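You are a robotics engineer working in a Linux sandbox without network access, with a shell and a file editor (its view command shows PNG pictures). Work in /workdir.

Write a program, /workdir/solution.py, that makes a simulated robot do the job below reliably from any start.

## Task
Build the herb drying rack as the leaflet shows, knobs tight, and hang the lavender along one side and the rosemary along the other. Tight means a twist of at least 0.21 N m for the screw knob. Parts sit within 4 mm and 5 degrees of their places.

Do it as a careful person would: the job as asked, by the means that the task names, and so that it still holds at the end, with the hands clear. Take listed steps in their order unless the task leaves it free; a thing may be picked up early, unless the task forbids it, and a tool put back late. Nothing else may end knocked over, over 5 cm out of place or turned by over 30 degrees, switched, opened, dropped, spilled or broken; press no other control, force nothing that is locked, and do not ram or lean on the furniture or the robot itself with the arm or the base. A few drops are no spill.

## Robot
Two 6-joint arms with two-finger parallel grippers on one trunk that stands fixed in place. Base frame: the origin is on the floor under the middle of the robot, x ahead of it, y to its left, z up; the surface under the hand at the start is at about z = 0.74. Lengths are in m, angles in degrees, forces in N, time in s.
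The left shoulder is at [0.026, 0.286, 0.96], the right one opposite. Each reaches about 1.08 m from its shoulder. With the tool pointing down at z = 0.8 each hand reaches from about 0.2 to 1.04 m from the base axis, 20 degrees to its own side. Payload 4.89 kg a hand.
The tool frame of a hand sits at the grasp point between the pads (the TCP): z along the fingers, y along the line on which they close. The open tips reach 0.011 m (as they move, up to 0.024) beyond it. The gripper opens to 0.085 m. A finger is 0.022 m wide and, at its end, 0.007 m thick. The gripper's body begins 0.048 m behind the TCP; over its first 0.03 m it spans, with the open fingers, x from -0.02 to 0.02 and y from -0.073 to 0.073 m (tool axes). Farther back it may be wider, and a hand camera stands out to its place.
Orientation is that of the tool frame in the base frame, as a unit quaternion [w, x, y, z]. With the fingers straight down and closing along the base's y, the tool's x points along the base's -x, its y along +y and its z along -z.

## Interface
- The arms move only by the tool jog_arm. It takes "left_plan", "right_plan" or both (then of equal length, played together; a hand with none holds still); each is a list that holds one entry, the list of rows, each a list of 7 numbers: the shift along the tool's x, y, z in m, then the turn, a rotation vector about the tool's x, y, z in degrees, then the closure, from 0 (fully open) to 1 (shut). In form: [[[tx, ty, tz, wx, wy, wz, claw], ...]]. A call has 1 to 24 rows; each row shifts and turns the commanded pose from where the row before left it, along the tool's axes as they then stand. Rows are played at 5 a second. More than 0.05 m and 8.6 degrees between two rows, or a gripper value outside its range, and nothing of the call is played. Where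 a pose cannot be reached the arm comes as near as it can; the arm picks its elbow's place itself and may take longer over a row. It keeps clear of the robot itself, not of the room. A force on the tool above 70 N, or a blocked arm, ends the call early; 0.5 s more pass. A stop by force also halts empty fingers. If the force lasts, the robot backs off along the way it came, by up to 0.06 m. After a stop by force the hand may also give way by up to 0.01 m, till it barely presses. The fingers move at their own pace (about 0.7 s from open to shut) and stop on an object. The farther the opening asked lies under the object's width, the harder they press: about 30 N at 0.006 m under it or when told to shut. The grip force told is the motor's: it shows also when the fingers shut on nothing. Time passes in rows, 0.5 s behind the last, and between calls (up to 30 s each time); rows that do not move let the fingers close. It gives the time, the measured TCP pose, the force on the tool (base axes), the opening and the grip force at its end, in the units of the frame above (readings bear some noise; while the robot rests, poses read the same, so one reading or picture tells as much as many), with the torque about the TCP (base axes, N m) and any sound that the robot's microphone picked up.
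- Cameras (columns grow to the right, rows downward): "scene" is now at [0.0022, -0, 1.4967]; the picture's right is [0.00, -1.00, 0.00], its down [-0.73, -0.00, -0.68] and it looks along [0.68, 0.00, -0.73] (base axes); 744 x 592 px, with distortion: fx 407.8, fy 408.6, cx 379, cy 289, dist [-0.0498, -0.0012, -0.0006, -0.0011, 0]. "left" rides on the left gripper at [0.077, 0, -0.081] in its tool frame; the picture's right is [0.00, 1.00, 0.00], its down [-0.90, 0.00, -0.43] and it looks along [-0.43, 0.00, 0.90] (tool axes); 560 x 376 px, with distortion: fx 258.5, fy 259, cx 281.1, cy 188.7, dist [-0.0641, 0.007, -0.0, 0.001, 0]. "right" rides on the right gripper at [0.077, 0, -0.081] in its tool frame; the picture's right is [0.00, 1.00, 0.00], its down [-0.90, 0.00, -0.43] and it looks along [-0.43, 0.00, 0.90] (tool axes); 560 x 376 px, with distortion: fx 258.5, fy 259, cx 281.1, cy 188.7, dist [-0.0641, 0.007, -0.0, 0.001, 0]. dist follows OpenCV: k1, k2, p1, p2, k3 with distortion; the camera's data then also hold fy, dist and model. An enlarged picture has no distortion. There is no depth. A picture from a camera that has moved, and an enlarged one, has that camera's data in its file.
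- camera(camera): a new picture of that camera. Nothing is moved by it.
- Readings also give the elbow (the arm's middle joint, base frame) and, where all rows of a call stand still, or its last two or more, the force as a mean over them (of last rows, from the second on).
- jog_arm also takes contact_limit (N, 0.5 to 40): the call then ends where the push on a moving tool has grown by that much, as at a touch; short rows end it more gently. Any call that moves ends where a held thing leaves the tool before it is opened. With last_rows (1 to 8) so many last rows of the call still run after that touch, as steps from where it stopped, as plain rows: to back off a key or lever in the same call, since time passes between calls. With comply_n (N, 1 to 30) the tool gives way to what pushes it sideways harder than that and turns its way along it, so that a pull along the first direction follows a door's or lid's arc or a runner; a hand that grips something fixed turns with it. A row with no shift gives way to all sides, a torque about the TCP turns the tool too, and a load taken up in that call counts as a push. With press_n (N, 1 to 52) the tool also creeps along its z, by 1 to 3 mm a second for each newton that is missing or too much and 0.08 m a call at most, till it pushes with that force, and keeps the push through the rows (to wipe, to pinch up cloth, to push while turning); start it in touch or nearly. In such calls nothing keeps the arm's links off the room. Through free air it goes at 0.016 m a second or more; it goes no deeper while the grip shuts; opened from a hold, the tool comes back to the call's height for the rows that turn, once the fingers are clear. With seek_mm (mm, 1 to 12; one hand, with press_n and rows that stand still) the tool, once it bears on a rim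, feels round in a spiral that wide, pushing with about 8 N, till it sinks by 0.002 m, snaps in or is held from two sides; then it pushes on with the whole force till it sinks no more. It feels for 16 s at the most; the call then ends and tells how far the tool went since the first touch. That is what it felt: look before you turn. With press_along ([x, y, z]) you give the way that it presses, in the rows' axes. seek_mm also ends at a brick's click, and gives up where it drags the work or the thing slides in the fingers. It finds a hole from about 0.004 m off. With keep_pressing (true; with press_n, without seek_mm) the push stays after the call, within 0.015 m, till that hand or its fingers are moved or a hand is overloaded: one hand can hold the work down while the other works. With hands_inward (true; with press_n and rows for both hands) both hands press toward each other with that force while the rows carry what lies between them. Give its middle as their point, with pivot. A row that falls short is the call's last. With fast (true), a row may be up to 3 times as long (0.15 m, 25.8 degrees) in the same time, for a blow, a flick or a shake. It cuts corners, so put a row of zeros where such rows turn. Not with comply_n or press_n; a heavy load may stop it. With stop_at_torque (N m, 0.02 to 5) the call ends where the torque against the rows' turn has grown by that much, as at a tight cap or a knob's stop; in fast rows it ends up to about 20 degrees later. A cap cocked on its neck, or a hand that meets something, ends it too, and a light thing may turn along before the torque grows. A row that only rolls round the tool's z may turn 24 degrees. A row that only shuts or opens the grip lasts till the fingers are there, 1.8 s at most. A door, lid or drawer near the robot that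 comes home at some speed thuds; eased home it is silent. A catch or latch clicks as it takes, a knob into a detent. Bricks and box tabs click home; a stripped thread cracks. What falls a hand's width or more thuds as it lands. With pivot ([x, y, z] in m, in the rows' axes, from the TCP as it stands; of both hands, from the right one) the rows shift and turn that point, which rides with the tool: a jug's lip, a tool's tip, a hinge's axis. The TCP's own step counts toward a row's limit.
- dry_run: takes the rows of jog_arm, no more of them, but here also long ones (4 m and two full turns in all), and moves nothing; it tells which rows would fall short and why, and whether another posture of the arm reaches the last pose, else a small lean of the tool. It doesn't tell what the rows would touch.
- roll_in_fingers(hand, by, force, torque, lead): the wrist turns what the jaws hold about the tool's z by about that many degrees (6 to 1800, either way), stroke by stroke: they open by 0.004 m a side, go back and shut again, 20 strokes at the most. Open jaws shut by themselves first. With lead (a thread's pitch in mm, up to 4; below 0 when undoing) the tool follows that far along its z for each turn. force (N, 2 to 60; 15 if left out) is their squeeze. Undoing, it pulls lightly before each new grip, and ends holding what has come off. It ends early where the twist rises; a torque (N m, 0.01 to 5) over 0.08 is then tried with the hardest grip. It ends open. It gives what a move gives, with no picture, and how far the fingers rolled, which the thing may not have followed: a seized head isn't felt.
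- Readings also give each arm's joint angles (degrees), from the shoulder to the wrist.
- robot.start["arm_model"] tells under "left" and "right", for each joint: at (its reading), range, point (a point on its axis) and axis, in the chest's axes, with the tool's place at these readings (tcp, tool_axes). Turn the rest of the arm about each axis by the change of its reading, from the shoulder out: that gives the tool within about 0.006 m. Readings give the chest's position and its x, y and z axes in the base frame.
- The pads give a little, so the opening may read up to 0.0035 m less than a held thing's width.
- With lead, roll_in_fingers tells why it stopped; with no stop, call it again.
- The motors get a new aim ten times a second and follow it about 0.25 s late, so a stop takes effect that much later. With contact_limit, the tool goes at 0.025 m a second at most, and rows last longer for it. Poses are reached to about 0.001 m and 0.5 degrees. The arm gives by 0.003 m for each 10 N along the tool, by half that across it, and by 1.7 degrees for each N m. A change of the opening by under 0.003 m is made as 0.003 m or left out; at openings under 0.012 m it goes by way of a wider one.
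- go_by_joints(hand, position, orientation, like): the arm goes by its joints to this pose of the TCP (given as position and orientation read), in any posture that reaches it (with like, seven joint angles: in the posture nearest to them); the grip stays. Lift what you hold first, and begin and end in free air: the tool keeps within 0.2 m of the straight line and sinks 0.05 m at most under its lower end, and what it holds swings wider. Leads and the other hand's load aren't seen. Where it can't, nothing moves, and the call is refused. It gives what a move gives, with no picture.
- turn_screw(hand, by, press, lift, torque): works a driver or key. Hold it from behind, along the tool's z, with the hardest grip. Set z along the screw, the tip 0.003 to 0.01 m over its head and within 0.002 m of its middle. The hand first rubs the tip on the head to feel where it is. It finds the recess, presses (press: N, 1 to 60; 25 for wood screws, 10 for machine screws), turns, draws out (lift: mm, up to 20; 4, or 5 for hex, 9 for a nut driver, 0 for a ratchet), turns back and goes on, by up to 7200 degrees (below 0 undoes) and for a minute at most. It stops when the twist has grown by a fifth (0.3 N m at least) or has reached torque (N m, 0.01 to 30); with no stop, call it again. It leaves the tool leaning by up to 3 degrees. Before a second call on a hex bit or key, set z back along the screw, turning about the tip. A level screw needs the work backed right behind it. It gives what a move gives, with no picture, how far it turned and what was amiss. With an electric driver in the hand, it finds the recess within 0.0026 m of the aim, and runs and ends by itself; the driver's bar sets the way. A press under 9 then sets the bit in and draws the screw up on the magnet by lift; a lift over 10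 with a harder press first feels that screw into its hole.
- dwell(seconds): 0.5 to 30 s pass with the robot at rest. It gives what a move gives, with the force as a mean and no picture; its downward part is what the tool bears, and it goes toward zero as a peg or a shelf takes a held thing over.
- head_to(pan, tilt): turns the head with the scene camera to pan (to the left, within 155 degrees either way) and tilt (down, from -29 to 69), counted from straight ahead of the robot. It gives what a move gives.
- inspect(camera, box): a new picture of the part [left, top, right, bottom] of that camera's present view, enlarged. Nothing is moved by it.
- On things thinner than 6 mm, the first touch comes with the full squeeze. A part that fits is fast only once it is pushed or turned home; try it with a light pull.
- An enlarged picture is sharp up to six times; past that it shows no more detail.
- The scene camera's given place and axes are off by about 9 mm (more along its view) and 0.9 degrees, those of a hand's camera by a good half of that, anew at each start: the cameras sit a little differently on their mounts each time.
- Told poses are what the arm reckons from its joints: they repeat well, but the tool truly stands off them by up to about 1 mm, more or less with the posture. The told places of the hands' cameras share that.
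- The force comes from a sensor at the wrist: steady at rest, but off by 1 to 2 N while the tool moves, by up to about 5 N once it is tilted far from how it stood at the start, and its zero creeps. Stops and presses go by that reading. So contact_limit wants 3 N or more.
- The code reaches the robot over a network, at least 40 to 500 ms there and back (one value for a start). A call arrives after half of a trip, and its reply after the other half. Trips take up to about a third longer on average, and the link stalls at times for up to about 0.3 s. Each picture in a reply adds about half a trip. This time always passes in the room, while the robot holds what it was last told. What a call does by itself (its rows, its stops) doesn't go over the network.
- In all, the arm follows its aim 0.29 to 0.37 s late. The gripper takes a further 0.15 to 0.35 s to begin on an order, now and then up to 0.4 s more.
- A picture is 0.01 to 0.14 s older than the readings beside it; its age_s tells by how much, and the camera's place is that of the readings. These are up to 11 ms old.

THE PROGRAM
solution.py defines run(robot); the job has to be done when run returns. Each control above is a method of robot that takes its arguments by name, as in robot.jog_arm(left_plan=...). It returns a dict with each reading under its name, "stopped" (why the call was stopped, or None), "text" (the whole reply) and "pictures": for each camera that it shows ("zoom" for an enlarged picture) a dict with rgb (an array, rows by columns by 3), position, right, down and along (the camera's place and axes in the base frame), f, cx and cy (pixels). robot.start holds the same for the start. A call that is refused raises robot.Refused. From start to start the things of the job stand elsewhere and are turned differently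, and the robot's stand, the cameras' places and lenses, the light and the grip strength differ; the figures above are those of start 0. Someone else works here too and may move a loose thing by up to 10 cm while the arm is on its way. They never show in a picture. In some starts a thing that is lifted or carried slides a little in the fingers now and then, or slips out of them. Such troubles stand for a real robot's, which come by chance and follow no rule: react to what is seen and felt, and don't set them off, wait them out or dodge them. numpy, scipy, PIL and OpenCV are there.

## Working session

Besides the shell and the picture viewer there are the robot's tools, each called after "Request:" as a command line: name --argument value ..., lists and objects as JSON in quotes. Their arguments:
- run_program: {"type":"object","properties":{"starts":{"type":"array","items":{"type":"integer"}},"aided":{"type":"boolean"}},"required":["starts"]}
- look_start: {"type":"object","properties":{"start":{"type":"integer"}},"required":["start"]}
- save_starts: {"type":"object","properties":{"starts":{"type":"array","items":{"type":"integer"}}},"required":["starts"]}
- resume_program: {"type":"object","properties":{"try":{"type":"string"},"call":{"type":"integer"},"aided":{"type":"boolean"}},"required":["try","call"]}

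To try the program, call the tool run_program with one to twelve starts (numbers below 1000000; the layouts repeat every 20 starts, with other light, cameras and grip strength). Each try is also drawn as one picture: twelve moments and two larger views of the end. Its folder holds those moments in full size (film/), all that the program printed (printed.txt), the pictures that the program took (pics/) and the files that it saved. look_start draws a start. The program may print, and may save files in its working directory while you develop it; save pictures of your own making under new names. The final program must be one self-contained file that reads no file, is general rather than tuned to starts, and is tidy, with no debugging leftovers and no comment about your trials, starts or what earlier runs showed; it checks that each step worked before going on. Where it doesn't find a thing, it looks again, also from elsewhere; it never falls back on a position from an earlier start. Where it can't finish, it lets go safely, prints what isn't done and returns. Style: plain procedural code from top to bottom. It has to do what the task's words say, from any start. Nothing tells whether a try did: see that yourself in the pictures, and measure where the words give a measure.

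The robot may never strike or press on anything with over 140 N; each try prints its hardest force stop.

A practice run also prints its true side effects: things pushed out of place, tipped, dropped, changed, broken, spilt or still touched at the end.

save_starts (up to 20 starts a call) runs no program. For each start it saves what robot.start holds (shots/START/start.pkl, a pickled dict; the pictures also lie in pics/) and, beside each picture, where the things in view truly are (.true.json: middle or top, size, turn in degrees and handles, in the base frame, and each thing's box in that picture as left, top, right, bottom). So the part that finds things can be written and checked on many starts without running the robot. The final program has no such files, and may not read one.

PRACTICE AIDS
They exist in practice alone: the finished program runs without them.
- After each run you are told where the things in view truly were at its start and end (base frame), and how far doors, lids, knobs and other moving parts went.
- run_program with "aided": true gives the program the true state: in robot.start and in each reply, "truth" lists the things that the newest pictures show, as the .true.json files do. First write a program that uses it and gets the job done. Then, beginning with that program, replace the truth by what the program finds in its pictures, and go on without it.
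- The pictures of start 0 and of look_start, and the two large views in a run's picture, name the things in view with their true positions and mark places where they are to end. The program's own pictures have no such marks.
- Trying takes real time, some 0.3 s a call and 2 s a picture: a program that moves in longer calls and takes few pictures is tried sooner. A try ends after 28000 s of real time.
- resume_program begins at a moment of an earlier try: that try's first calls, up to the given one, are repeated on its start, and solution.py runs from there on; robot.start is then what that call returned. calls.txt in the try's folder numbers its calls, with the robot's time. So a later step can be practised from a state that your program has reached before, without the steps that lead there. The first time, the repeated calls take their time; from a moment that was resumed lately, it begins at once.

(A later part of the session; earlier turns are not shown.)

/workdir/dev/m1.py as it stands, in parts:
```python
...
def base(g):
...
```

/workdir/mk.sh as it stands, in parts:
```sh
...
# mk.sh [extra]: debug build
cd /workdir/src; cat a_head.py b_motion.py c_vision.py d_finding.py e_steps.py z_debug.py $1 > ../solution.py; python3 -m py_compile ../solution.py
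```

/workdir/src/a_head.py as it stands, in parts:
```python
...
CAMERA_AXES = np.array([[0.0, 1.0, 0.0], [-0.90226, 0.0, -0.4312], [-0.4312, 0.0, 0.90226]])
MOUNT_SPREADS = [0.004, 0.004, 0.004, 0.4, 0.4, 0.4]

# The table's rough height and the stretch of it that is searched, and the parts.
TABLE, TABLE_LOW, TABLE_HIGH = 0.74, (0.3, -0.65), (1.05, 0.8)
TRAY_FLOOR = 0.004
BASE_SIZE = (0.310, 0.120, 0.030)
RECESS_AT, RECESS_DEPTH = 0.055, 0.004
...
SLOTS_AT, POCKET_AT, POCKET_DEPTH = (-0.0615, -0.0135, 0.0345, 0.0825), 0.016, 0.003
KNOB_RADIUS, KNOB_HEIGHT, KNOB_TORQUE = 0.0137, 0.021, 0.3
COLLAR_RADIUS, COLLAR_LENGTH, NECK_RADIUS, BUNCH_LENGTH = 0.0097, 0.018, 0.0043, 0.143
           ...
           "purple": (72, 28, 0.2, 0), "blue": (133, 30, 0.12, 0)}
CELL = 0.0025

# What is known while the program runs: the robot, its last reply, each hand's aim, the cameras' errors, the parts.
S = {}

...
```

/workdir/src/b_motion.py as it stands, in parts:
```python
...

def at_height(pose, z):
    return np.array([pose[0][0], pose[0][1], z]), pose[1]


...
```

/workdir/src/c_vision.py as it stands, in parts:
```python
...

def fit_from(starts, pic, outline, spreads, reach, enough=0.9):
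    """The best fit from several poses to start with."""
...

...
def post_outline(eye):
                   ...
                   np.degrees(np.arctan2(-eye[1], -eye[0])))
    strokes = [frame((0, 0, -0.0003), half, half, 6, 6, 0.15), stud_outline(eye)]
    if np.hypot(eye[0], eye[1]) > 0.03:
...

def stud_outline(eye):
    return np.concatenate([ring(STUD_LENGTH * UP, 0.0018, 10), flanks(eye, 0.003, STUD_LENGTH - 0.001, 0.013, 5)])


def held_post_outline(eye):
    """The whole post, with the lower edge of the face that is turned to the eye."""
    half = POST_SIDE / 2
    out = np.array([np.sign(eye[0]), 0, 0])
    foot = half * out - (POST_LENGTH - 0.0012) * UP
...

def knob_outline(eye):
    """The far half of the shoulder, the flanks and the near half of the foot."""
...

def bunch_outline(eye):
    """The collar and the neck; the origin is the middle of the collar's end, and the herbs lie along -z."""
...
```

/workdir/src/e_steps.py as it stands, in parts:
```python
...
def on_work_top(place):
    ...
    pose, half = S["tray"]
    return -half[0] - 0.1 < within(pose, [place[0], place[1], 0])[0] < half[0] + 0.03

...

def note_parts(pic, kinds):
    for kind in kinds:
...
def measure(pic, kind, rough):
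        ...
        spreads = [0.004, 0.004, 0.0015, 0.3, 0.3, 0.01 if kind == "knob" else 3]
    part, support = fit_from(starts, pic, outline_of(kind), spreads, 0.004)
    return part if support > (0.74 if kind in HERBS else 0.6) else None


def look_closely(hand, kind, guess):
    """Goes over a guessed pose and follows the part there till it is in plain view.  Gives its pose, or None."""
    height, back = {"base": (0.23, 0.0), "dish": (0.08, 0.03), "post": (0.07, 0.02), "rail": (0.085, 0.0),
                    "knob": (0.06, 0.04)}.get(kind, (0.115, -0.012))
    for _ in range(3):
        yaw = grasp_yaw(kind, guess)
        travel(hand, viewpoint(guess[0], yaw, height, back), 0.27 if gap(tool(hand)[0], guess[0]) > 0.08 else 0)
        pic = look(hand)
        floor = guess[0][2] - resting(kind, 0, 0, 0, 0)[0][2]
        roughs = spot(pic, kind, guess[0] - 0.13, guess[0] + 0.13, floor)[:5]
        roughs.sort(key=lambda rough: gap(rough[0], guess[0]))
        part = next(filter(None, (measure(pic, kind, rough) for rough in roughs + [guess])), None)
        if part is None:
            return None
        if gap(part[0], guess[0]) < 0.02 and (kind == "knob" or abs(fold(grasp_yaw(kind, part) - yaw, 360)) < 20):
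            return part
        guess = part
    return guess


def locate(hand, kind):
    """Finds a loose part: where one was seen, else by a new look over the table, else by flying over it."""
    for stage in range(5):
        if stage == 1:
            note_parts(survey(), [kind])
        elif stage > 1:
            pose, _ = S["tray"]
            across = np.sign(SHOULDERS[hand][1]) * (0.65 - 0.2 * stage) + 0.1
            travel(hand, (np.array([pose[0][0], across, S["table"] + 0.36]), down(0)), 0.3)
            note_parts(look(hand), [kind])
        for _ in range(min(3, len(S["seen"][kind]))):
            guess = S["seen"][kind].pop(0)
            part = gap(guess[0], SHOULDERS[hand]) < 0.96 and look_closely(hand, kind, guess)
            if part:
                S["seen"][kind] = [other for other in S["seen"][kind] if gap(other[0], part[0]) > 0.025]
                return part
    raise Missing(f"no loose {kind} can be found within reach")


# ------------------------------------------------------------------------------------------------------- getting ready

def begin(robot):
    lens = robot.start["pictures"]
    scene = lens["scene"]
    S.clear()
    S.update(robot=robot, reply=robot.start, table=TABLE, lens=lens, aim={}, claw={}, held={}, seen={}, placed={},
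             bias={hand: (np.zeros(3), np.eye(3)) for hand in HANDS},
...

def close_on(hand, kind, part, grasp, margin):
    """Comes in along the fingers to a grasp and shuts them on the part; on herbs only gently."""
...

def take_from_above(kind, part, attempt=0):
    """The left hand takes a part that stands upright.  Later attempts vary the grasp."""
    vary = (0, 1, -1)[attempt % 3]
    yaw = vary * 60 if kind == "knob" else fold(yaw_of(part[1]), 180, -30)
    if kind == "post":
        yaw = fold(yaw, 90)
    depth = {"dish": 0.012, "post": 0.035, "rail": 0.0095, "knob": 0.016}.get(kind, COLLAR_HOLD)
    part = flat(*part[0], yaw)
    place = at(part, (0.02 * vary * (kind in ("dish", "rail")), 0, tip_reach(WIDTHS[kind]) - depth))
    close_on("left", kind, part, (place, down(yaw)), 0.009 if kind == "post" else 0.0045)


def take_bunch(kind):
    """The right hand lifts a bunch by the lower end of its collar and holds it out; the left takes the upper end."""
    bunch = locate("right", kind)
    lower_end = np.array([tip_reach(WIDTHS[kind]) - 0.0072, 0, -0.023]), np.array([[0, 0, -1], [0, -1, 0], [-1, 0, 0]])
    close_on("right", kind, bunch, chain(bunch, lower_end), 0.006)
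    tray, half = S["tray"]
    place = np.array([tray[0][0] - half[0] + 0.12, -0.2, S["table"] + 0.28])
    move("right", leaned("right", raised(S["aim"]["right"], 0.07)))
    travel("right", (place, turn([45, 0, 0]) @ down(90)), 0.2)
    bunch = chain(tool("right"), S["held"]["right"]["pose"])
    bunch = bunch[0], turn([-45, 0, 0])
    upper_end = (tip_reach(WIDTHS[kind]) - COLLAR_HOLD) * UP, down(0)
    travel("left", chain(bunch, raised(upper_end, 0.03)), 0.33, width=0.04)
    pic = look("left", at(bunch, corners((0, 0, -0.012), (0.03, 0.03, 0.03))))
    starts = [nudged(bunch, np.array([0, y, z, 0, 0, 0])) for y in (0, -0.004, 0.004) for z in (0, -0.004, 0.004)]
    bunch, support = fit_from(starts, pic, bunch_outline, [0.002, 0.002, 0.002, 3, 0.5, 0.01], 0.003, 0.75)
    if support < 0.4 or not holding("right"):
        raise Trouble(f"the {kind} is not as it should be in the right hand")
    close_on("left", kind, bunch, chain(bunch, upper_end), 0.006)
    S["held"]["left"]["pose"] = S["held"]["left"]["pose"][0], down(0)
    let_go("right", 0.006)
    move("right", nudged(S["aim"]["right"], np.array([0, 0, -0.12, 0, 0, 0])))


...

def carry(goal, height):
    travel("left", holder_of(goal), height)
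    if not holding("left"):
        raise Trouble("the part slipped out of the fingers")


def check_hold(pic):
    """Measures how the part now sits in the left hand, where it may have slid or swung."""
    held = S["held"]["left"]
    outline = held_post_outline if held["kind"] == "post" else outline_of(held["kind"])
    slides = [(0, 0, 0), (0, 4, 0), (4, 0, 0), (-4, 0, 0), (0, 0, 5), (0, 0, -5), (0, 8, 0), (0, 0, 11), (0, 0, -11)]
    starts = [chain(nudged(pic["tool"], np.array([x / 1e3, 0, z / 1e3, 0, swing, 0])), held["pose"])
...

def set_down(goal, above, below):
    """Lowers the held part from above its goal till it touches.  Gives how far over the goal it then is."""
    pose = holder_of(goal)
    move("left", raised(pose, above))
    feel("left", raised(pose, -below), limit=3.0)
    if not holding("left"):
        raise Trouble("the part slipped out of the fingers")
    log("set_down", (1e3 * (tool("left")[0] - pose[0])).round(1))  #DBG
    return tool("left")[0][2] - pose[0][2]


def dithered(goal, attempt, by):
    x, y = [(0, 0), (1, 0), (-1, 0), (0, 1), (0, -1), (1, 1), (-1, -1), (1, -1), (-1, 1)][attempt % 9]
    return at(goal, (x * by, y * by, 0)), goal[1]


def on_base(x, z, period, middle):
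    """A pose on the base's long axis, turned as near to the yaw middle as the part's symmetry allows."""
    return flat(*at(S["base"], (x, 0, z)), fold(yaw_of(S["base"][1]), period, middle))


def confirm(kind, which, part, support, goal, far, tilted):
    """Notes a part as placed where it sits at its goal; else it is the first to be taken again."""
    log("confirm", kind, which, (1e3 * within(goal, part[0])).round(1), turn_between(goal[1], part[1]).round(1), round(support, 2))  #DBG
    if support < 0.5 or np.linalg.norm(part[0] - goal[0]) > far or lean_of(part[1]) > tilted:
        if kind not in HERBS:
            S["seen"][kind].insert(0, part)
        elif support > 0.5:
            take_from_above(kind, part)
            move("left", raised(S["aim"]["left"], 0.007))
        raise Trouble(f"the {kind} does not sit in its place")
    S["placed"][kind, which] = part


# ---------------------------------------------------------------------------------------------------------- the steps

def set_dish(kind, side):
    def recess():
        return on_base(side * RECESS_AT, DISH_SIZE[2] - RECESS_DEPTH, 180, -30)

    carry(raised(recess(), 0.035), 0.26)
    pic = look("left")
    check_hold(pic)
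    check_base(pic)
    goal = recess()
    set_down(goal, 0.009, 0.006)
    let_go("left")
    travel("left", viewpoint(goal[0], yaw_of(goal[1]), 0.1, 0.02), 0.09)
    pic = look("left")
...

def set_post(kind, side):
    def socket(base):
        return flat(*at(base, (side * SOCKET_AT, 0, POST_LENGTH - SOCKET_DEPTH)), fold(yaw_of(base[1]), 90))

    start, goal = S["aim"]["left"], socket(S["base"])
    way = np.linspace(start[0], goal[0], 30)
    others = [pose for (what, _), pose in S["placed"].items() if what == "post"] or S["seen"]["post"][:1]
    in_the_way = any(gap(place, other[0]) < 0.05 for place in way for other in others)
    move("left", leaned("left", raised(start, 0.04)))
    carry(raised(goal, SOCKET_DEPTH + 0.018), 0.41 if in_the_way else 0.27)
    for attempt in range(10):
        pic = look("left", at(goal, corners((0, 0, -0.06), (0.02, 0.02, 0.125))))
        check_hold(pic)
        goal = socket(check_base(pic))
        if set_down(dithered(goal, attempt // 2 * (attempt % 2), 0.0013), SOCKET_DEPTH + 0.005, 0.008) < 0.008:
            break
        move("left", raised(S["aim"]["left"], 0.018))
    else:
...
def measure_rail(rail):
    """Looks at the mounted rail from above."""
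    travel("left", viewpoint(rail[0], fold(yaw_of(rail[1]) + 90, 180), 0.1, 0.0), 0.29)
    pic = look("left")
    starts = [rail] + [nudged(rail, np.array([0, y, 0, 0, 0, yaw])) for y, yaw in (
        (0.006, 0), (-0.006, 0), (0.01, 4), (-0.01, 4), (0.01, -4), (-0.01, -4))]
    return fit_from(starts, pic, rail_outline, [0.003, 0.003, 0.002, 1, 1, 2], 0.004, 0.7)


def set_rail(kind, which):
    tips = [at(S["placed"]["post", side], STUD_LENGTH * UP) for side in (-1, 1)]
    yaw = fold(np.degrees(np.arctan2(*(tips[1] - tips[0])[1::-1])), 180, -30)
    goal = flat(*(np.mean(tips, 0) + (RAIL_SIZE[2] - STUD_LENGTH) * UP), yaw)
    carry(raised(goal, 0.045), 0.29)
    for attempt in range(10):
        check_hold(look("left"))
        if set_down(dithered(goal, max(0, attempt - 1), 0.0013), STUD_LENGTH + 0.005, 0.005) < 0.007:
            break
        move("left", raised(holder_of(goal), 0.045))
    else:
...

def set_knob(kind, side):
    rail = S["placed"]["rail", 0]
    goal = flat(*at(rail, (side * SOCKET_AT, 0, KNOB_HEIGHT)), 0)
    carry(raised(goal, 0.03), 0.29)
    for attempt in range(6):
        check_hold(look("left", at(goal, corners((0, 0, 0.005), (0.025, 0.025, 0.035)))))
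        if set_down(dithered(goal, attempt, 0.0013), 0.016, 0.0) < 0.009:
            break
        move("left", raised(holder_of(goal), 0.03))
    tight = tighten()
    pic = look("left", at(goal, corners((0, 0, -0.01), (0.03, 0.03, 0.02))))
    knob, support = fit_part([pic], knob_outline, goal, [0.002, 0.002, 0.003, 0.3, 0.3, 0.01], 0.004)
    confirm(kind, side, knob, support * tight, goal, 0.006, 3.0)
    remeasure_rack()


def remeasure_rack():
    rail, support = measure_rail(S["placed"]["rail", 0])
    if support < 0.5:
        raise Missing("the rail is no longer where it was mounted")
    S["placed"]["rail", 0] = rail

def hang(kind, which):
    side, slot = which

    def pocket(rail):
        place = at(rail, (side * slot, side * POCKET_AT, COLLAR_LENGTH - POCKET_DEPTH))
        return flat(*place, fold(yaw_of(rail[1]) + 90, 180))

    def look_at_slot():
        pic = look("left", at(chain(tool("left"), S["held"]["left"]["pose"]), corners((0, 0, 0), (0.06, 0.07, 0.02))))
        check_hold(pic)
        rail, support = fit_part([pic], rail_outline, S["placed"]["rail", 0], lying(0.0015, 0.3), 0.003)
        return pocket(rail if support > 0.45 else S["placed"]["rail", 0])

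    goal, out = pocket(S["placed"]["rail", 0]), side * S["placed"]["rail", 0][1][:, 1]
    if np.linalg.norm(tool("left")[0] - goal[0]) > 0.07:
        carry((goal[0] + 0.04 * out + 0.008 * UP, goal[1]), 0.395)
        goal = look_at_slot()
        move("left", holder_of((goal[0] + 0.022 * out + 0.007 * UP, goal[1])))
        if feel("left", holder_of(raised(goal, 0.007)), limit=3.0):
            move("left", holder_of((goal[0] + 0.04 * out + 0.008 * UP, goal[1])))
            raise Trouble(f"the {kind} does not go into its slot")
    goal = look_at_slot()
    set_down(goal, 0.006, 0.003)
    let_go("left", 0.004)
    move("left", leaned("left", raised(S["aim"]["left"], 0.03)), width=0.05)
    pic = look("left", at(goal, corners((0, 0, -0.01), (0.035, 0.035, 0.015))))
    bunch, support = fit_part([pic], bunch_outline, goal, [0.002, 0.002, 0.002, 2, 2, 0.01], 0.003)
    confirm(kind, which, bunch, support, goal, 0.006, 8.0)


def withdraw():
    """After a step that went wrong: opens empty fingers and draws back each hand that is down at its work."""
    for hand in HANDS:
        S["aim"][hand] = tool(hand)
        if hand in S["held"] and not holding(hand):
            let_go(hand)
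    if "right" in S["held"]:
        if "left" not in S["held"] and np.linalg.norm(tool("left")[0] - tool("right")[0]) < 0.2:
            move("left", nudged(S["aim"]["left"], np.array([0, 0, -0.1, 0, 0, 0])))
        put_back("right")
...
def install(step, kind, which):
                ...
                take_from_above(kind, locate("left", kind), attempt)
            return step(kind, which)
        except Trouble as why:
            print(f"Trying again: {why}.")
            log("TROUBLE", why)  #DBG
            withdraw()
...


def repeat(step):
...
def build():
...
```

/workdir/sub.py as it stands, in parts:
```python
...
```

```bash
cd /workdir && cp -r src /tmp/src_010 && cat > /tmp/ed.py <<'EOF'
import sys; sys.path.insert(0,'/workdir')
from sub import *
sub('a_head.py','MOUNT_SPREADS = [0.004, 0.004, 0.004, 0.4, 0.4, 0.4]\n','''MOUNT_SPREADS = [0.004, 0.004, 0.004, 0.4, 0.4, 0.4]
# Balls that cover the gripper's body, the wrist and the camera: x, y, z in the tool's frame, and the radius.
HAND_BALLS = [(0, -0.036, -0.06, 0.028), (0, 0.036, -0.06, 0.028), (0, 0, -0.1, 0.043), (0, 0, -0.15, 0.045),
              (0, 0, -0.2, 0.055), (0, 0, -0.25, 0.07), (0.045, 0, -0.11, 0.035), (0.085, 0, -0.1, 0.035)]
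''')
sub('a_head.py','TRAY_FLOOR = 0.004\n','TRAY_FLOOR, LEAFLET_BEHIND_TRAY, LEAFLET_HEIGHT = 0.004, 0.06, 0.27\n')
sub('a_head.py','KNOB_RADIUS, KNOB_HEIGHT, KNOB_TORQUE = 0.0137, 0.021, 0.3','KNOB_RADIUS, KNOB_HEIGHT, KNOB_TORQUE = 0.0135, 0.021, 0.3')
sub('a_head.py','CELL = 0.0025\n','''CELL = 0.0025
# The least colour score with which a part counts as seen from close by.
LEAST_SCORES = {"base": 0.1, "dish": 0.26, "post": 0.2, "rail": 0.1, "knob": 0.36, "lavender": 0.26, "rosemary": 0.26}
''')
# motion
subdef('b_motion.py','leaned','''
def reachable(hand, pose):
    return np.linalg.norm(pose[0] - WRIST * pose[1][:, 2] - SHOULDERS[hand]) < WRIST_REACH


def leaned(hand, pose):
    """The pose, leaned outward as far as the arm needs in order to reach it."""
    out = (pose[0] - SHOULDERS[hand]) * [1, 1, 0]
    for angle in range(40):
        axes = turn(angle * np.cross(out, UP) / np.linalg.norm(out)) @ pose[1]
        if reachable(hand, (pose[0], axes)):
            return pose[0], axes
    raise Trouble(f"a place is out of the {hand} arm's reach")


def clearance(pose, width):
    """How far a hand at this pose stays from the leaflet, from the rack and from the space under the rack."""
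    balls = np.array(HAND_BALLS + [(0, s * (width / 2 + out), z, radius) for s in (-1, 1) for out, z, radius in (
        (0.002, tip_reach(width) - 0.011, 0.01), (0.012, -0.025, 0.016))])
    places, (tray, half) = at(pose, balls[:, :3]), S["tray"]
    room = [np.maximum(half[0] + LEAFLET_BEHIND_TRAY - within(tray, places)[:, 0],
                       places[:, 2] - S["table"] - LEAFLET_HEIGHT)]
    for (kind, _), part in S["placed"].items():
        middle, half = EXTENTS[kind]
        local = within(part, places) - middle
        room.append(np.linalg.norm(np.maximum(np.c_[np.abs(local[:, :2]), local[:, 2]] - half, 0), axis=1))
    return (np.array(room) - balls[:, 3]).min()
''')
# vision
subdef('c_vision.py','fit_from','''
def fit_from(starts, pics, outline, spreads, reach, enough=0.9):
    """The best fit from several poses to start with."""
    best = None, -1.0
    for start in starts:
        best = max(best, fit_part(pics, outline, start, spreads, reach), key=lambda fit: fit[1])
        if best[1] >= enough:
            break
    polished = fit_part(pics, outline, best[0], spreads, 0.0015)
    if polished[1] > best[1] - 0.03:
        best = polished
    log(f"FIT {[p['n'] for p in pics]} {outline.__name__} sup={best[1]:.2f} at={(best[0][0] * 1e3).round(1)} yaw={yaw_of(best[0][1]):.2f} d={(1e3 * within(starts[0], best[0][0])).round(1)} {turn_between(starts[0][1], best[0][1]).round(1)}")  #DBG
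    return best
''')
sub('c_vision.py','strokes = [frame((0, 0, -0.0003), half, half, 6, 6, 0.15), stud_outline(eye)]','strokes = [frame((0, 0, -0.0003), half - 0.0002, half - 0.0002, 6, 6, 0.15), stud_outline(eye)]')
subdef('c_vision.py','stud_outline','''
def stud_outline(eye):
    """The tip, and the flanks down to where the rail begins; the origin is that of the post."""
    away = np.degrees(np.arctan2(eye[1], eye[0]))
    return np.concatenate([ring(STUD_LENGTH * UP, 0.002, 6, away + 135, away + 225),
                           ring(STUD_LENGTH * UP, 0.002, 4, away - 60, away + 60),
                           flanks(eye, 0.003, STUD_LENGTH - 0.001, RAIL_SIZE[2] + 0.001, 6)])
''')
subdef('c_vision.py','bunch_outline','''
def collar_outline(eye):
    """The collar's upper half; the origin is the middle of the collar's end, and the herbs lie along -z."""
    away = np.degrees(np.arctan2(eye[1], eye[0]))
    strokes = [ring(0 * UP, COLLAR_RADIUS - 0.0002, 12, away - 75, away + 75)]
    if eye[2] > 0:
        strokes.append(ring(0 * UP, COLLAR_RADIUS - 0.0002, 16, away + 90, away + 270))
    if np.hypot(eye[0], eye[1]) > 0.03:
        strokes.append(flanks(eye, COLLAR_RADIUS, 0, -COLLAR_LENGTH * 0.6, 6))
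    return np.concatenate(strokes)


def bunch_outline(eye):
    """The collar and the neck."""
    away, end = np.degrees(np.arctan2(eye[1], eye[0])), -COLLAR_LENGTH
    strokes = [collar_outline(eye), ring(end * UP, COLLAR_RADIUS - 0.0003, 12, away - 75, away + 75),
               flanks(eye, NECK_RADIUS, end - 0.014, end - 0.03, 8)]
    if eye[2] < end:
        strokes += [ring(end * UP, COLLAR_RADIUS - 0.0003, 5, away + a, away + a + 45) for a in (100, 215)]
    return np.concatenate(strokes)
''')
# steps
sub('e_steps.py','return -half[0] - 0.1 < within(pose, [place[0], place[1], 0])[0] < half[0] + 0.03','return -half[0] - 0.06 < within(pose, [place[0], place[1], 0])[0] < half[0] + LEAFLET_BEHIND_TRAY')
subdef('e_steps.py','spot','''
def spot(pic, kind, low, high, floor, least=0.0):
    """The rough poses of the parts of a kind that the picture shows, the likeliest first."""
    found = search(pic, kind, low, high, floor)
    if kind == "dish":
        found += [(score / 2, *rest) for score, *rest in search(pic, "dish on grey", low, high, floor)
                  if all(gap(rest, other[1:]) > 0.04 for other in found)]
    found = [entry for entry in sorted(found, reverse=True) if on_work_top(entry[1:])]
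    log("spot", kind, [np.round(f, 3).tolist() for f in found[:6]])  #DBG
    return [resting(kind, *entry[1:], floor) for entry in found if entry[0] > least]
''')
sub('e_steps.py','''    part, support = fit_from(starts, pic, outline_of(kind), spreads, 0.004)
    return part if support > (0.74 if kind in HERBS else 0.6) else None''','''    part, support = fit_from(starts, [pic], outline_of(kind), spreads, 0.004)
    return part if support > (0.62 if kind in ("base", "post") else 0.72) else None''')
subdef('e_steps.py','look_closely','''
def look_closely(hand, kind, guess):
    """Goes over a guessed pose and follows the part there till it is in plain view.  Gives its pose, or None."""
    height, back = {"base": (0.23, 0.0), "dish": (0.08, 0.04), "post": (0.07, 0.03), "rail": (0.13, 0.02),
                    "knob": (0.06, 0.05)}.get(kind, (0.1, 0.0))
    for _ in range(3):
        yaw = grasp_yaw(kind, guess)
        view = leaned(hand, viewpoint(guess[0], yaw, height, back))
        while clearance(view, opening(hand)) < 0.012:
            view = leaned(hand, raised(view, 0.02))
        travel(hand, view, 0.27 if gap(tool(hand)[0], guess[0]) > 0.08 or clearance(tool(hand), OPEN) < 0.06 else 0)
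        pic = S["view"] = look(hand)
        roughs = spot(pic, kind, guess[0] - 0.13, guess[0] + 0.13, support_under(kind), LEAST_SCORES[kind])[:5]
        roughs.sort(key=lambda rough: gap(rough[0], guess[0]))
        part = next(filter(None, (measure(pic, kind, rough) for rough in roughs)), None)
        if part is None:
            return None
        if gap(part[0], guess[0]) < 0.02 and (kind == "knob" or abs(fold(grasp_yaw(kind, part) - yaw, 360)) < 20):
            break
        guess = part
    return part
''')
subdef('e_steps.py','note_parts','''
def support_under(kind):
    return S["table"] + TRAY_FLOOR * (kind != "base")


def note_parts(pic, kinds):
    for kind in kinds:
        S["seen"][kind] = spot(pic, kind, TABLE_LOW, TABLE_HIGH, support_under(kind))[:6]
''')
subdef('e_steps.py','locate','''
def locate(hand, kind):
    """Finds a loose part: where one was seen, else by a new look over the table, else by flying over it."""
    for stage in range(6):
        if stage == 1:
            note_parts(survey(), [kind])
        elif stage > 1:
            flyer, across = (("left", 0.3), ("left", 0.55), ("right", -0.2), ("right", -0.5))[stage - 2]
            park(*(other for other in HANDS if other != flyer))
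            place = np.array([S["tray"][0][0][0] + 0.04, across, S["table"] + 0.33])
            travel(flyer, (place, down(-90 if flyer == "left" else 90)), 0.3)
            note_parts(look(flyer), [kind])
            if flyer != hand:
                park(flyer)
        for _ in range(min(3, len(S["seen"][kind]))):
            guess = S["seen"][kind].pop(0)
            part = gap(guess[0], SHOULDERS[hand]) < 0.96 and look_closely(hand, kind, guess)
            if part:
                S["seen"][kind] = [other for other in S["seen"][kind] if gap(other[0], part[0]) > 0.025]
                S["last"] = part
                return part
    raise Missing(f"no loose {kind} can be found within reach")
''')
subdef('e_steps.py','close_on','''
def close_on(hand, kind, part, grasp, margin, outline):
    """Takes a part by a grasp that is given in the part's frame; herbs only gently.

    The part is measured once more on the way in.  With the view before, that gives its place in all directions.
    """
    width, asked = WIDTHS[kind], GENTLE_GRIP * (kind in HERBS)
    before = nudged(chain(part, grasp), np.array([0, 0, -0.028, 0, 0, 0]))
    travel(hand, before, S["aim"][hand][0][2] - S["table"], width=width + 2 * margin)
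    size = 0.012 + np.minimum(EXTENTS[kind][1], [1, 1, 0.03])
    pics = [S["view"], look(hand, at(part, corners((0, 0, -0.01), size)))]
    tilt = 1.5 if outline is bunch_outline else 0.3 if kind in ("dish", "rail", "post") else 0.01
    part, support = fit_from(around(part, [0], [0], (0, 0.003, -0.003)), pics, outline,
                             [0.003] * 3 + [tilt, tilt, 0.01 if kind in ("knob", *HERBS) else 2], 0.003, 0.75)
    if support < 0.55:
        raise Trouble(f"the {kind} is no longer where it was seen")
    grasp = chain(part, grasp)
    if feel(hand, nudged(grasp, np.array([0, 0, -0.023, 0, 0, 0])), grasp):
        if np.linalg.norm(tool(hand)[0] - grasp[0]) > 0.004:
            move(hand, before)
            raise Trouble(f"the fingers met something on their way to the {kind}")
    least = width - (0.0033 if kind in HERBS else 0.0045)
    if not least < grip(hand, asked) < width + 0.003:
        grip(hand, width + 2 * margin)
        move(hand, before)
        raise Trouble(f"the fingers did not shut on the {kind}")
    inside = chain(inverse(tool(hand)), part)
    S["held"][hand] = {"kind": kind, "pose": (inside[0] * [1, 0, 1], inside[1]), "least": least, "from": tool(hand)}
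''')
subdef('e_steps.py','take_from_above','''
def take_from_above(kind, part, attempt=0):
    """The left hand takes a part that stands upright.  Later attempts vary the grasp."""
    vary = (0, 1, -1)[attempt % 3]
    yaw = vary * 60 if kind == "knob" else grasp_yaw(kind, part) if kind in ("dish", "post", "rail") else yaw_of(part[1])
    depth = {"dish": 0.012, "post": 0.035, "rail": 0.0095, "knob": 0.0165}.get(kind, COLLAR_HOLD)
    grasp = np.array([0.02 * vary * (kind in ("dish", "rail")), 0, tip_reach(WIDTHS[kind]) - depth]), down(0)
    spins = {"knob": (0, 45, -45, 90, -90, 135, -135, 180), "post": (0, -90, 90, 180)}.get(kind, (0, 180))
    for spin in spins:
        turned = flat(*part[0], yaw + spin)
        if kind in HERBS or clearance(chain(turned, grasp), WIDTHS[kind] + 0.01) > 0.002:
            outline = collar_outline if kind in HERBS else outline_of(kind)
            return close_on("left", kind, turned, grasp, 0.009 if kind == "post" else 0.0045, outline)
    raise Trouble(f"there is no room for the hand around the {kind}")
''')
subdef('e_steps.py','take_bunch','''
def take_bunch(kind):
    """The right hand lifts a bunch by the lower end of its collar and holds it out; the left takes the upper end."""
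    lower_end = np.array([tip_reach(WIDTHS[kind]) - 0.0072, 0, -0.023]), np.array([[0, 0, -1], [0, -1, 0], [-1, 0, 0]])
    close_on("right", kind, locate("right", kind), lower_end, 0.006, bunch_outline)
    tray, half = S["tray"]
    place = np.array([tray[0][0] - half[0] + 0.12, -0.2, S["table"] + 0.28])
    move("right", leaned("right", raised(S["aim"]["right"], 0.07)))
    travel("right", (place, turn([45, 0, 0]) @ down(90)), 0.2)
    if not holding("right"):
        raise Trouble(f"the {kind} slipped out of the fingers")
    bunch = chain(tool("right"), S["held"]["right"]["pose"])[0], turn([-45, 0, 0])
    travel("left", chain(bunch, viewpoint(0 * UP, 0, 0.045, 0.065)), 0.33, width=0.04)
    S["view"] = look("left", at(bunch, corners((0, 0, 0), 0.028)))
    starts = around(bunch, [0], (0, -0.004, 0.004, -0.008, 0.008, 0.012), (0, -0.005))
    bunch, support = fit_from(starts, [S["view"]], collar_outline, [0.002, 0.003, 0.001, 0.01, 0.01, 0.01], 0.003, 0.8)
    if support < 0.55:
        raise Trouble(f"the {kind} is not as it should be in the right hand")
    close_on("left", kind, bunch, ((tip_reach(WIDTHS[kind]) - COLLAR_HOLD) * UP, down(0)), 0.006, collar_outline)
    S["held"]["left"]["pose"] = S["held"]["left"]["pose"][0], down(0)
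    let_go("right", 0.006)
    move("right", nudged(S["aim"]["right"], np.array([0, 0, -0.12, 0, 0, 0])))
''')
subdef('e_steps.py','carry','''
def carry(goal, height):
    check_grip()
    travel("left", holder_of(goal), height)
    check_grip()


def check_grip():
    if not holding("left"):
        raise Trouble("the part slipped out of the fingers")
''')
subdef('e_steps.py','check_hold','''
def check_hold(pic, height_felt=False):
    """Measures how the part now sits in the left hand, where it may have slid or swung.

    One picture hardly tells how far away a small part is.  So such a part is taken to slide along the fingers only,
    or, once a touch has told its height, across them only.
    """
    held = S["held"]["left"]
    kind, was = held["kind"], chain(pic["tool"], held["pose"])
    large, steps = kind in ("dish", "rail"), np.array([0, -0.003, 0.003, -0.006])
    across, along = large or height_felt, large or not height_felt
    swings = (0, 4, -4, 9, -9) if large or kind == "post" else (0,)
    starts = around(was, steps * across if not large else (0, -0.005, 0.005), [0], steps * along if not large else [0],
                    [0], swings)
    spreads = [0.002 if across else 0.0001, 0.0004, 0.002 if along else 0.0001, 0.3, 1.5 if len(swings) > 1 else 0.01,
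               0.3]
    part, support = fit_from(starts, [pic], held_post_outline if kind == "post" else outline_of(kind), spreads, 0.003,
                             0.74)
    box = corners(*EXTENTS[kind])
    if support > 0.55 and np.abs(at(part, box) - at(was, box)).max() > 0.0022 * (kind == "dish"):
        held["pose"] = chain(inverse(pic["tool"]), part)
''')
subdef('e_steps.py','set_down','''
def set_down(goal, above, below):
    """Lowers the held part from above its goal till it touches.  Gives how far over the goal it then is."""
    pose, held = holder_of(goal), S["held"]["left"]
    foot = -POST_LENGTH * UP * (held["kind"] == "post")
    for _ in range(4):
        move("left", raised(pose, above))
        miss = (at(goal, foot) - at(chain(tool("left"), held["pose"]), foot)) * [1, 1, 0]
        log("miss", (1e3 * miss).round(1))  #DBG
        if np.linalg.norm(miss) < 0.0005:
            break
        pose = pose[0] + 0.7 * miss, pose[1]
    feel("left", raised(S["aim"]["left"], -above - below), limit=3.0)
    check_grip()
    log("set_down", (1e3 * (at(chain(tool("left"), held["pose"]), foot) - at(goal, foot))).round(1))  #DBG
    return tool("left")[0][2] - pose[0][2]


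def insert(seat, shown, rim, entered, look_from):
    """Lowers the held part into its seat.  Where it lands on the rim instead, lifts it, looks again and tries anew.

    seat(picture) gives the goal; shown are the points to look at; rim, entered and look_from are heights over the goal.
    """
    held, height_felt = S["held"]["left"], False
    for attempt in range(14):
        pic = look("left", shown)
        check_hold(pic, height_felt)
        goal = seat(pic)
        x, y = np.array([(0, 0), (1, 0), (-1, 0), (0, 1), (0, -1), (2, 0), (-2, 0)][attempt // 2]) * (attempt % 2 or 0.5)
        over = set_down((at(goal, (0.0013 * x, 0.0013 * y, 0)), goal[1]), rim + 0.005, 0.005)
        if over < entered:
            return goal
        if abs(over - rim) > 0.002:
            held["pose"], height_felt = (held["pose"][0] + (over - rim) * UP, held["pose"][1]), True
        move("left", raised(S["aim"]["left"], look_from - rim))
    raise Trouble(f"the {held['kind']} does not go into its seat")
''')
subdef('e_steps.py','dithered','')
subdef('e_steps.py','on_base','''
def on_base(base, x, z, period, middle):
    """A pose on the base's long axis, turned as near to the yaw middle as the part's symmetry allows."""
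    return flat(*at(base, (x, 0, z)), fold(yaw_of(base[1]), period, middle))
''')
sub('e_steps.py','''        if kind not in HERBS:
            S["seen"][kind].insert(0, part)
        elif support > 0.5:
            take_from_above(kind, part)
            move("left", raised(S["aim"]["left"], 0.007))
''','''        S["last"] = part
        if support > 0.5 and kind != "post":
            take_from_above(kind, part)
            move("left", raised(S["aim"]["left"], 0.01))
''')
subdef('e_steps.py','set_dish','''
def set_dish(kind, side):
    def recess(base):
        return on_base(base, side * RECESS_AT, DISH_SIZE[2] - RECESS_DEPTH, 180, -30)

    carry(raised(recess(S["base"]), 0.035), 0.26)
    goal = insert(lambda pic: recess(check_base(pic)), None, RECESS_DEPTH, 0.0027, 0.035)
    let_go("left")
    travel("left", viewpoint(goal[0], yaw_of(goal[1]), 0.1, 0.02), 0.09)
    S["view"] = look("left")
    confirm(kind, side, *fit_part([S["view"]], dish_outline, goal, [0.002, 0.002, 0.002, 2, 2, 2], 0.004), goal, 0.003, 2)
''')
subdef('e_steps.py','set_post','''
def set_post(kind, side):
    def socket(base):
        return on_base(base, side * SOCKET_AT, POST_LENGTH - SOCKET_DEPTH, 90, 0)

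    start, goal = S["aim"]["left"], socket(S["base"])
    way = np.linspace(start[0], goal[0], 30)
    others = [pose for (what, _), pose in S["placed"].items() if what == "post"] or S["seen"]["post"][:1]
    in_the_way = any(gap(place, other[0]) < 0.05 for place in way for other in others)
    move("left", leaned("left", raised(start, 0.04)))
    carry(raised(goal, SOCKET_DEPTH + 0.018), 0.41 if in_the_way else 0.27)
    goal = insert(lambda pic: socket(check_base(pic)), at(goal, corners((0, 0, -0.06), (0.02, 0.02, 0.125))),
                  SOCKET_DEPTH - 0.0007, 0.009, SOCKET_DEPTH + 0.018)
    let_go("left", 0.009)
    travel("left", viewpoint(goal[0], yaw_of(goal[1]), 0.07, 0.02), 0.26)
    confirm(kind, side, *measure_post(goal), goal, 0.006, 2.5)
''')
sub('e_steps.py','return fit_from(starts, pic, rail_outline, [0.003, 0.003, 0.002, 1, 1, 2], 0.004, 0.7)','return fit_from(starts, [pic], rail_outline, [0.003, 0.003, 0.002, 1, 1, 2], 0.004, 0.7)')
sub('e_steps.py','''0.1, 0.0), 0.29)
    pic = look("left")''','''0.1, 0.0), 0.29)
    pic = S["view"] = look("left")''')
subdef('e_steps.py','set_rail','''
def set_rail(kind, which):
    tips = [at(S["placed"]["post", side], STUD_LENGTH * UP) for side in (-1, 1)]
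    yaw = fold(np.degrees(np.arctan2(*(tips[1] - tips[0])[1::-1])), 180, -30)
    goal = flat(*(np.mean(tips, 0) + (RAIL_SIZE[2] - STUD_LENGTH) * UP), yaw)
    carry(raised(goal, 0.045), 0.29)
    insert(lambda pic: goal, None, STUD_LENGTH, 0.007, 0.045)
    let_go("left")
    confirm(kind, which, *measure_rail(goal), goal, 0.005, 2.0)
''')
subdef('e_steps.py','set_knob','''
def set_knob(kind, side):
    def on_stud(pic):
        starts = around(S["placed"]["rail", 0], [0], (0, -0.004, 0.004))
        rail, support = fit_from(starts, [pic], rail_end_outline(side), lying(0.003, 1), 0.004, 0.6)
        post = flat(*at(rail if support > 0.4 else starts[0], (side * SOCKET_AT, 0, -RAIL_SIZE[2])), 0)
        stud, support = fit_from([post], [pic], stud_outline, [0.0008, 0.0008, 0.0001, 0.01, 0.01, 0.01], 0.0015)
        return raised(stud if support > 0.6 else post, RAIL_SIZE[2] + KNOB_HEIGHT)

    goal = flat(*at(S["placed"]["rail", 0], (side * SOCKET_AT, 0, KNOB_HEIGHT)), 0)
    carry(raised(goal, 0.04), 0.29)
    goal = insert(on_stud, at(goal, corners((0, 0, 0.005), (0.03, 0.035, 0.04))), STUD_LENGTH - RAIL_SIZE[2] + 0.0005,
                  0.009, 0.04)
    tight = tighten()
    S["view"] = look("left", at(goal, corners((0, 0, -0.01), (0.03, 0.03, 0.02))))
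    knob, support = fit_from(around(goal, (0, -0.005, 0.005), (0, -0.005, 0.005)), [S["view"]], knob_outline,
                             [0.003, 0.003, 0.002, 0.01, 0.01, 0.01], 0.004, 0.7)
    confirm(kind, side, knob, support * tight, goal, 0.009, 3.0)
    remeasure_rack()
''')
sub('c_vision.py','''def knob_outline(eye):''','''def rail_end_outline(side):
    """An outline of just one end of the rail, with the hole for the stud."""
    def outline(eye):
        ends = frame((side * (RAIL_SIZE[0] / 2 - 0.022), 0, 0), 0.022, RAIL_SIZE[1] / 2, 12, 12, 0.04)
        return np.concatenate([ends[side * ends[:, 0, 0] > RAIL_SIZE[0] / 2 - 0.043],
                               ring((side * SOCKET_AT, 0, 0), 0.00375, 8)])
    return outline


def knob_outline(eye):''')
subdef('e_steps.py','hang','''
def hang(kind, which):
    side, slot = which

    def pocket(rail):
        place = at(rail, (side * slot, side * POCKET_AT, COLLAR_LENGTH - POCKET_DEPTH))
        return flat(*place, fold(yaw_of(rail[1]) + 90, 180))

    def look_at_slot():
        pic = look("left", at(chain(tool("left"), S["held"]["left"]["pose"]), corners((0, 0, -0.01), (0.04, 0.05, 0.015))))
        check_hold(pic)
        rail, support = fit_from([S["placed"]["rail", 0]], [pic], rail_outline, lying(0.0015, 0.2), 0.003)
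        return pocket(rail if support > 0.45 else S["placed"]["rail", 0])

    def beside(pose, distance):
        return pose[0] + distance * side * S["placed"]["rail", 0][1][:, 1] + 0.0095 * UP, pose[1]

    goal = pocket(S["placed"]["rail", 0])
    if np.linalg.norm(chain(tool("left"), S["held"]["left"]["pose"])[0] - beside(goal, 0)[0]) > 0.008:
        carry(beside(goal, 0.04), 0.395 if gap(tool("left")[0], goal[0]) > 0.05 else 0)
        goal = look_at_slot()
        move("left", holder_of(beside(goal, 0.026)))
        if feel("left", holder_of(beside(goal, 0)), limit=3.0):
            move("left", holder_of(beside(goal, 0.04)))
            raise Trouble(f"the {kind} does not go into its slot")
    goal = look_at_slot()
    set_down(goal, 0.007, 0.004)
    let_go("left", 0.004)
    pics = []
    for back in (0.0, 0.06):
        move("left", leaned("left", viewpoint(goal[0], yaw_of(goal[1]), 0.05, back)), width=0.04)
        pics.append(look("left", at(goal, corners((0, 0, -0.005), (0.025, 0.025, 0.01)))))
    S["view"] = pics[-1]
    bunch, support = fit_from(around(goal, (0, -0.004, 0.004), [0], (0, 0.003)), pics, collar_outline,
                              [0.002, 0.002, 0.002, 1, 1, 0.01], 0.003, 0.75)
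    confirm(kind, which, bunch, support, goal, 0.0028, 8.0)
''')
sub('e_steps.py','''            log("TROUBLE", why)  #DBG
            withdraw()
''','''            log("TROUBLE", why)  #DBG
            withdraw()
            if "left" not in S["held"] and "last" in S:
                S["seen"][kind].insert(0, S.pop("last"))
''')
sub('e_steps.py','''            return step(kind, which)
''','''            step(kind, which)
            S.pop("last", None)
            return
''')
sub('e_steps.py','''    save_state("ready")  #DBG
''','''    S.pop("last")
    save_state("ready")  #DBG
''')
sub('e_steps.py','for attempt in range(6):\n        try:\n            log("=="','for attempt in range(8):\n        try:\n            log("=="')
EOF
python3 /tmp/ed.py && ./mk.sh && sed -i 's/x_exp//' /dev/null; python3 -m pyflakes solution.py 2>&1 | head
```

```text
python3.13: No module named pyflakessed: couldn't edit /dev/null: not a regular file
```

```bash
cd /workdir && cat > dev/names.py <<'EOF'
import ast,builtins,sys,symtable
src=open(sys.argv[1] if len(sys.argv)>1 else '/workdir/solution.py').read()
top=symtable.symtable(src,'s','exec');defined={s.get_name() for s in top.get_symbols() if s.is_assigned() or s.is_imported() or s.is_namespace()}|set(dir(builtins))
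used=set()
def walk(t):
    for s in t.get_symbols():
        if s.is_referenced() and (s.is_global() or t is top):
            used.add(s.get_name())
            if s.get_name() not in defined: print('undefined',s.get_name(),'in',t.get_name())
    for c in t.get_children(): walk(c)
walk(top)
print('unused',sorted(defined-set(dir(builtins))-used));print('long',[i+1 for i,l in enumerate(src.split('\n')) if len(l)>120 and '#DBG' not in l][:30])
EOF
cat > /tmp/ed.py <<'EOF'
import sys; sys.path.insert(0,'/workdir')
from sub import *
sub('b_motion.py','''    for (kind, _), part in S["placed"].items():
        middle''','''    for kind, part in [(kind, part) for (kind, _), part in S["placed"].items()] + [("base", S["base"])] * bool(S["base"]):
        middle''')
sub('e_steps.py','aim={}, claw={}, held={}, seen={}, placed={},','aim={}, claw={}, held={}, seen={}, placed={}, base=None,')
sub('e_steps.py','''    before = nudged(chain(part, grasp), np.array([0, 0, -0.028, 0, 0, 0]))
''','''    lead = 0.045 if kind == "post" else 0.028
    before = drawn_back(chain(part, grasp), lead)
''')
sub('e_steps.py','nudged(grasp, np.array([0, 0, -0.023, 0, 0, 0]))','drawn_back(grasp, lead - 0.005)')
sub('e_steps.py','nudged(S["aim"]["right"], np.array([0, 0, -0.12, 0, 0, 0]))','drawn_back(S["aim"]["right"], 0.12)')
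sub('e_steps.py','nudged(S["aim"]["left"], np.array([0, 0, -0.1, 0, 0, 0]))','drawn_back(S["aim"]["left"], 0.1)')
sub('b_motion.py','def at_height(','''def drawn_back(pose, by):
    return pose[0] - by * pose[1][:, 2], pose[1]


def at_height(''')
sub('e_steps.py','''    tight = tighten()
    S["view"] = look("left", at(goal, corners((0, 0, -0.01), (0.03, 0.03, 0.02))))
    knob, support = fit_from(around(goal, (0, -0.005, 0.005), (0, -0.005, 0.005)), [S["view"]], knob_outline,
                             [0.003, 0.003, 0.002, 0.01, 0.01, 0.01], 0.004, 0.7)
    confirm(kind, side, knob, support * tight, goal, 0.009, 3.0)
    remeasure_rack()
''','''    tight = tighten()
    close_view = look("left", at(goal, corners((0, 0, -0.01), (0.03, 0.03, 0.02))))
    remeasure_rack()
    goal = flat(*at(S["placed"]["rail", 0], (side * SOCKET_AT, 0, KNOB_HEIGHT)), 0)
    knob, support = fit_from(around(goal, [0], [0], (0, 0.004, 0.008)), [close_view, S["view"]], knob_outline,
                             [0.002, 0.002, 0.003, 0.01, 0.01, 0.01], 0.003, 0.75)
    confirm(kind, side, knob, support, goal, 0.004 * tight, 3.0)
''')
sub('e_steps.py','''        if support > 0.5 and kind != "post":
            take_from_above(kind, part)
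            move("left", raised(S["aim"]["left"], 0.01))
''','''        if support > 0.5 and kind not in ("post", "knob"):
            take_from_above(kind, part)
            move("left", raised(S["aim"]["left"], 0.01))
''')
sub('e_steps.py','''    remeasure_rack()
    goal = flat''','''    remeasure_rack()
    log("rail on base", (1e3 * within(S["base"], S["placed"]["rail", 0][0])).round(1), round(fold(yaw_of(S["placed"]["rail", 0][1]) - yaw_of(S["base"][1]), 180), 2))  #DBG
    goal = flat''')
EOF
python3 /tmp/ed.py && ./mk.sh && python3 dev/names.py
```

```text
unused ['os', 'run', 'time']
long [249, 832, 931, 999, 1109, 1147, 1245, 1369, 1370]
```

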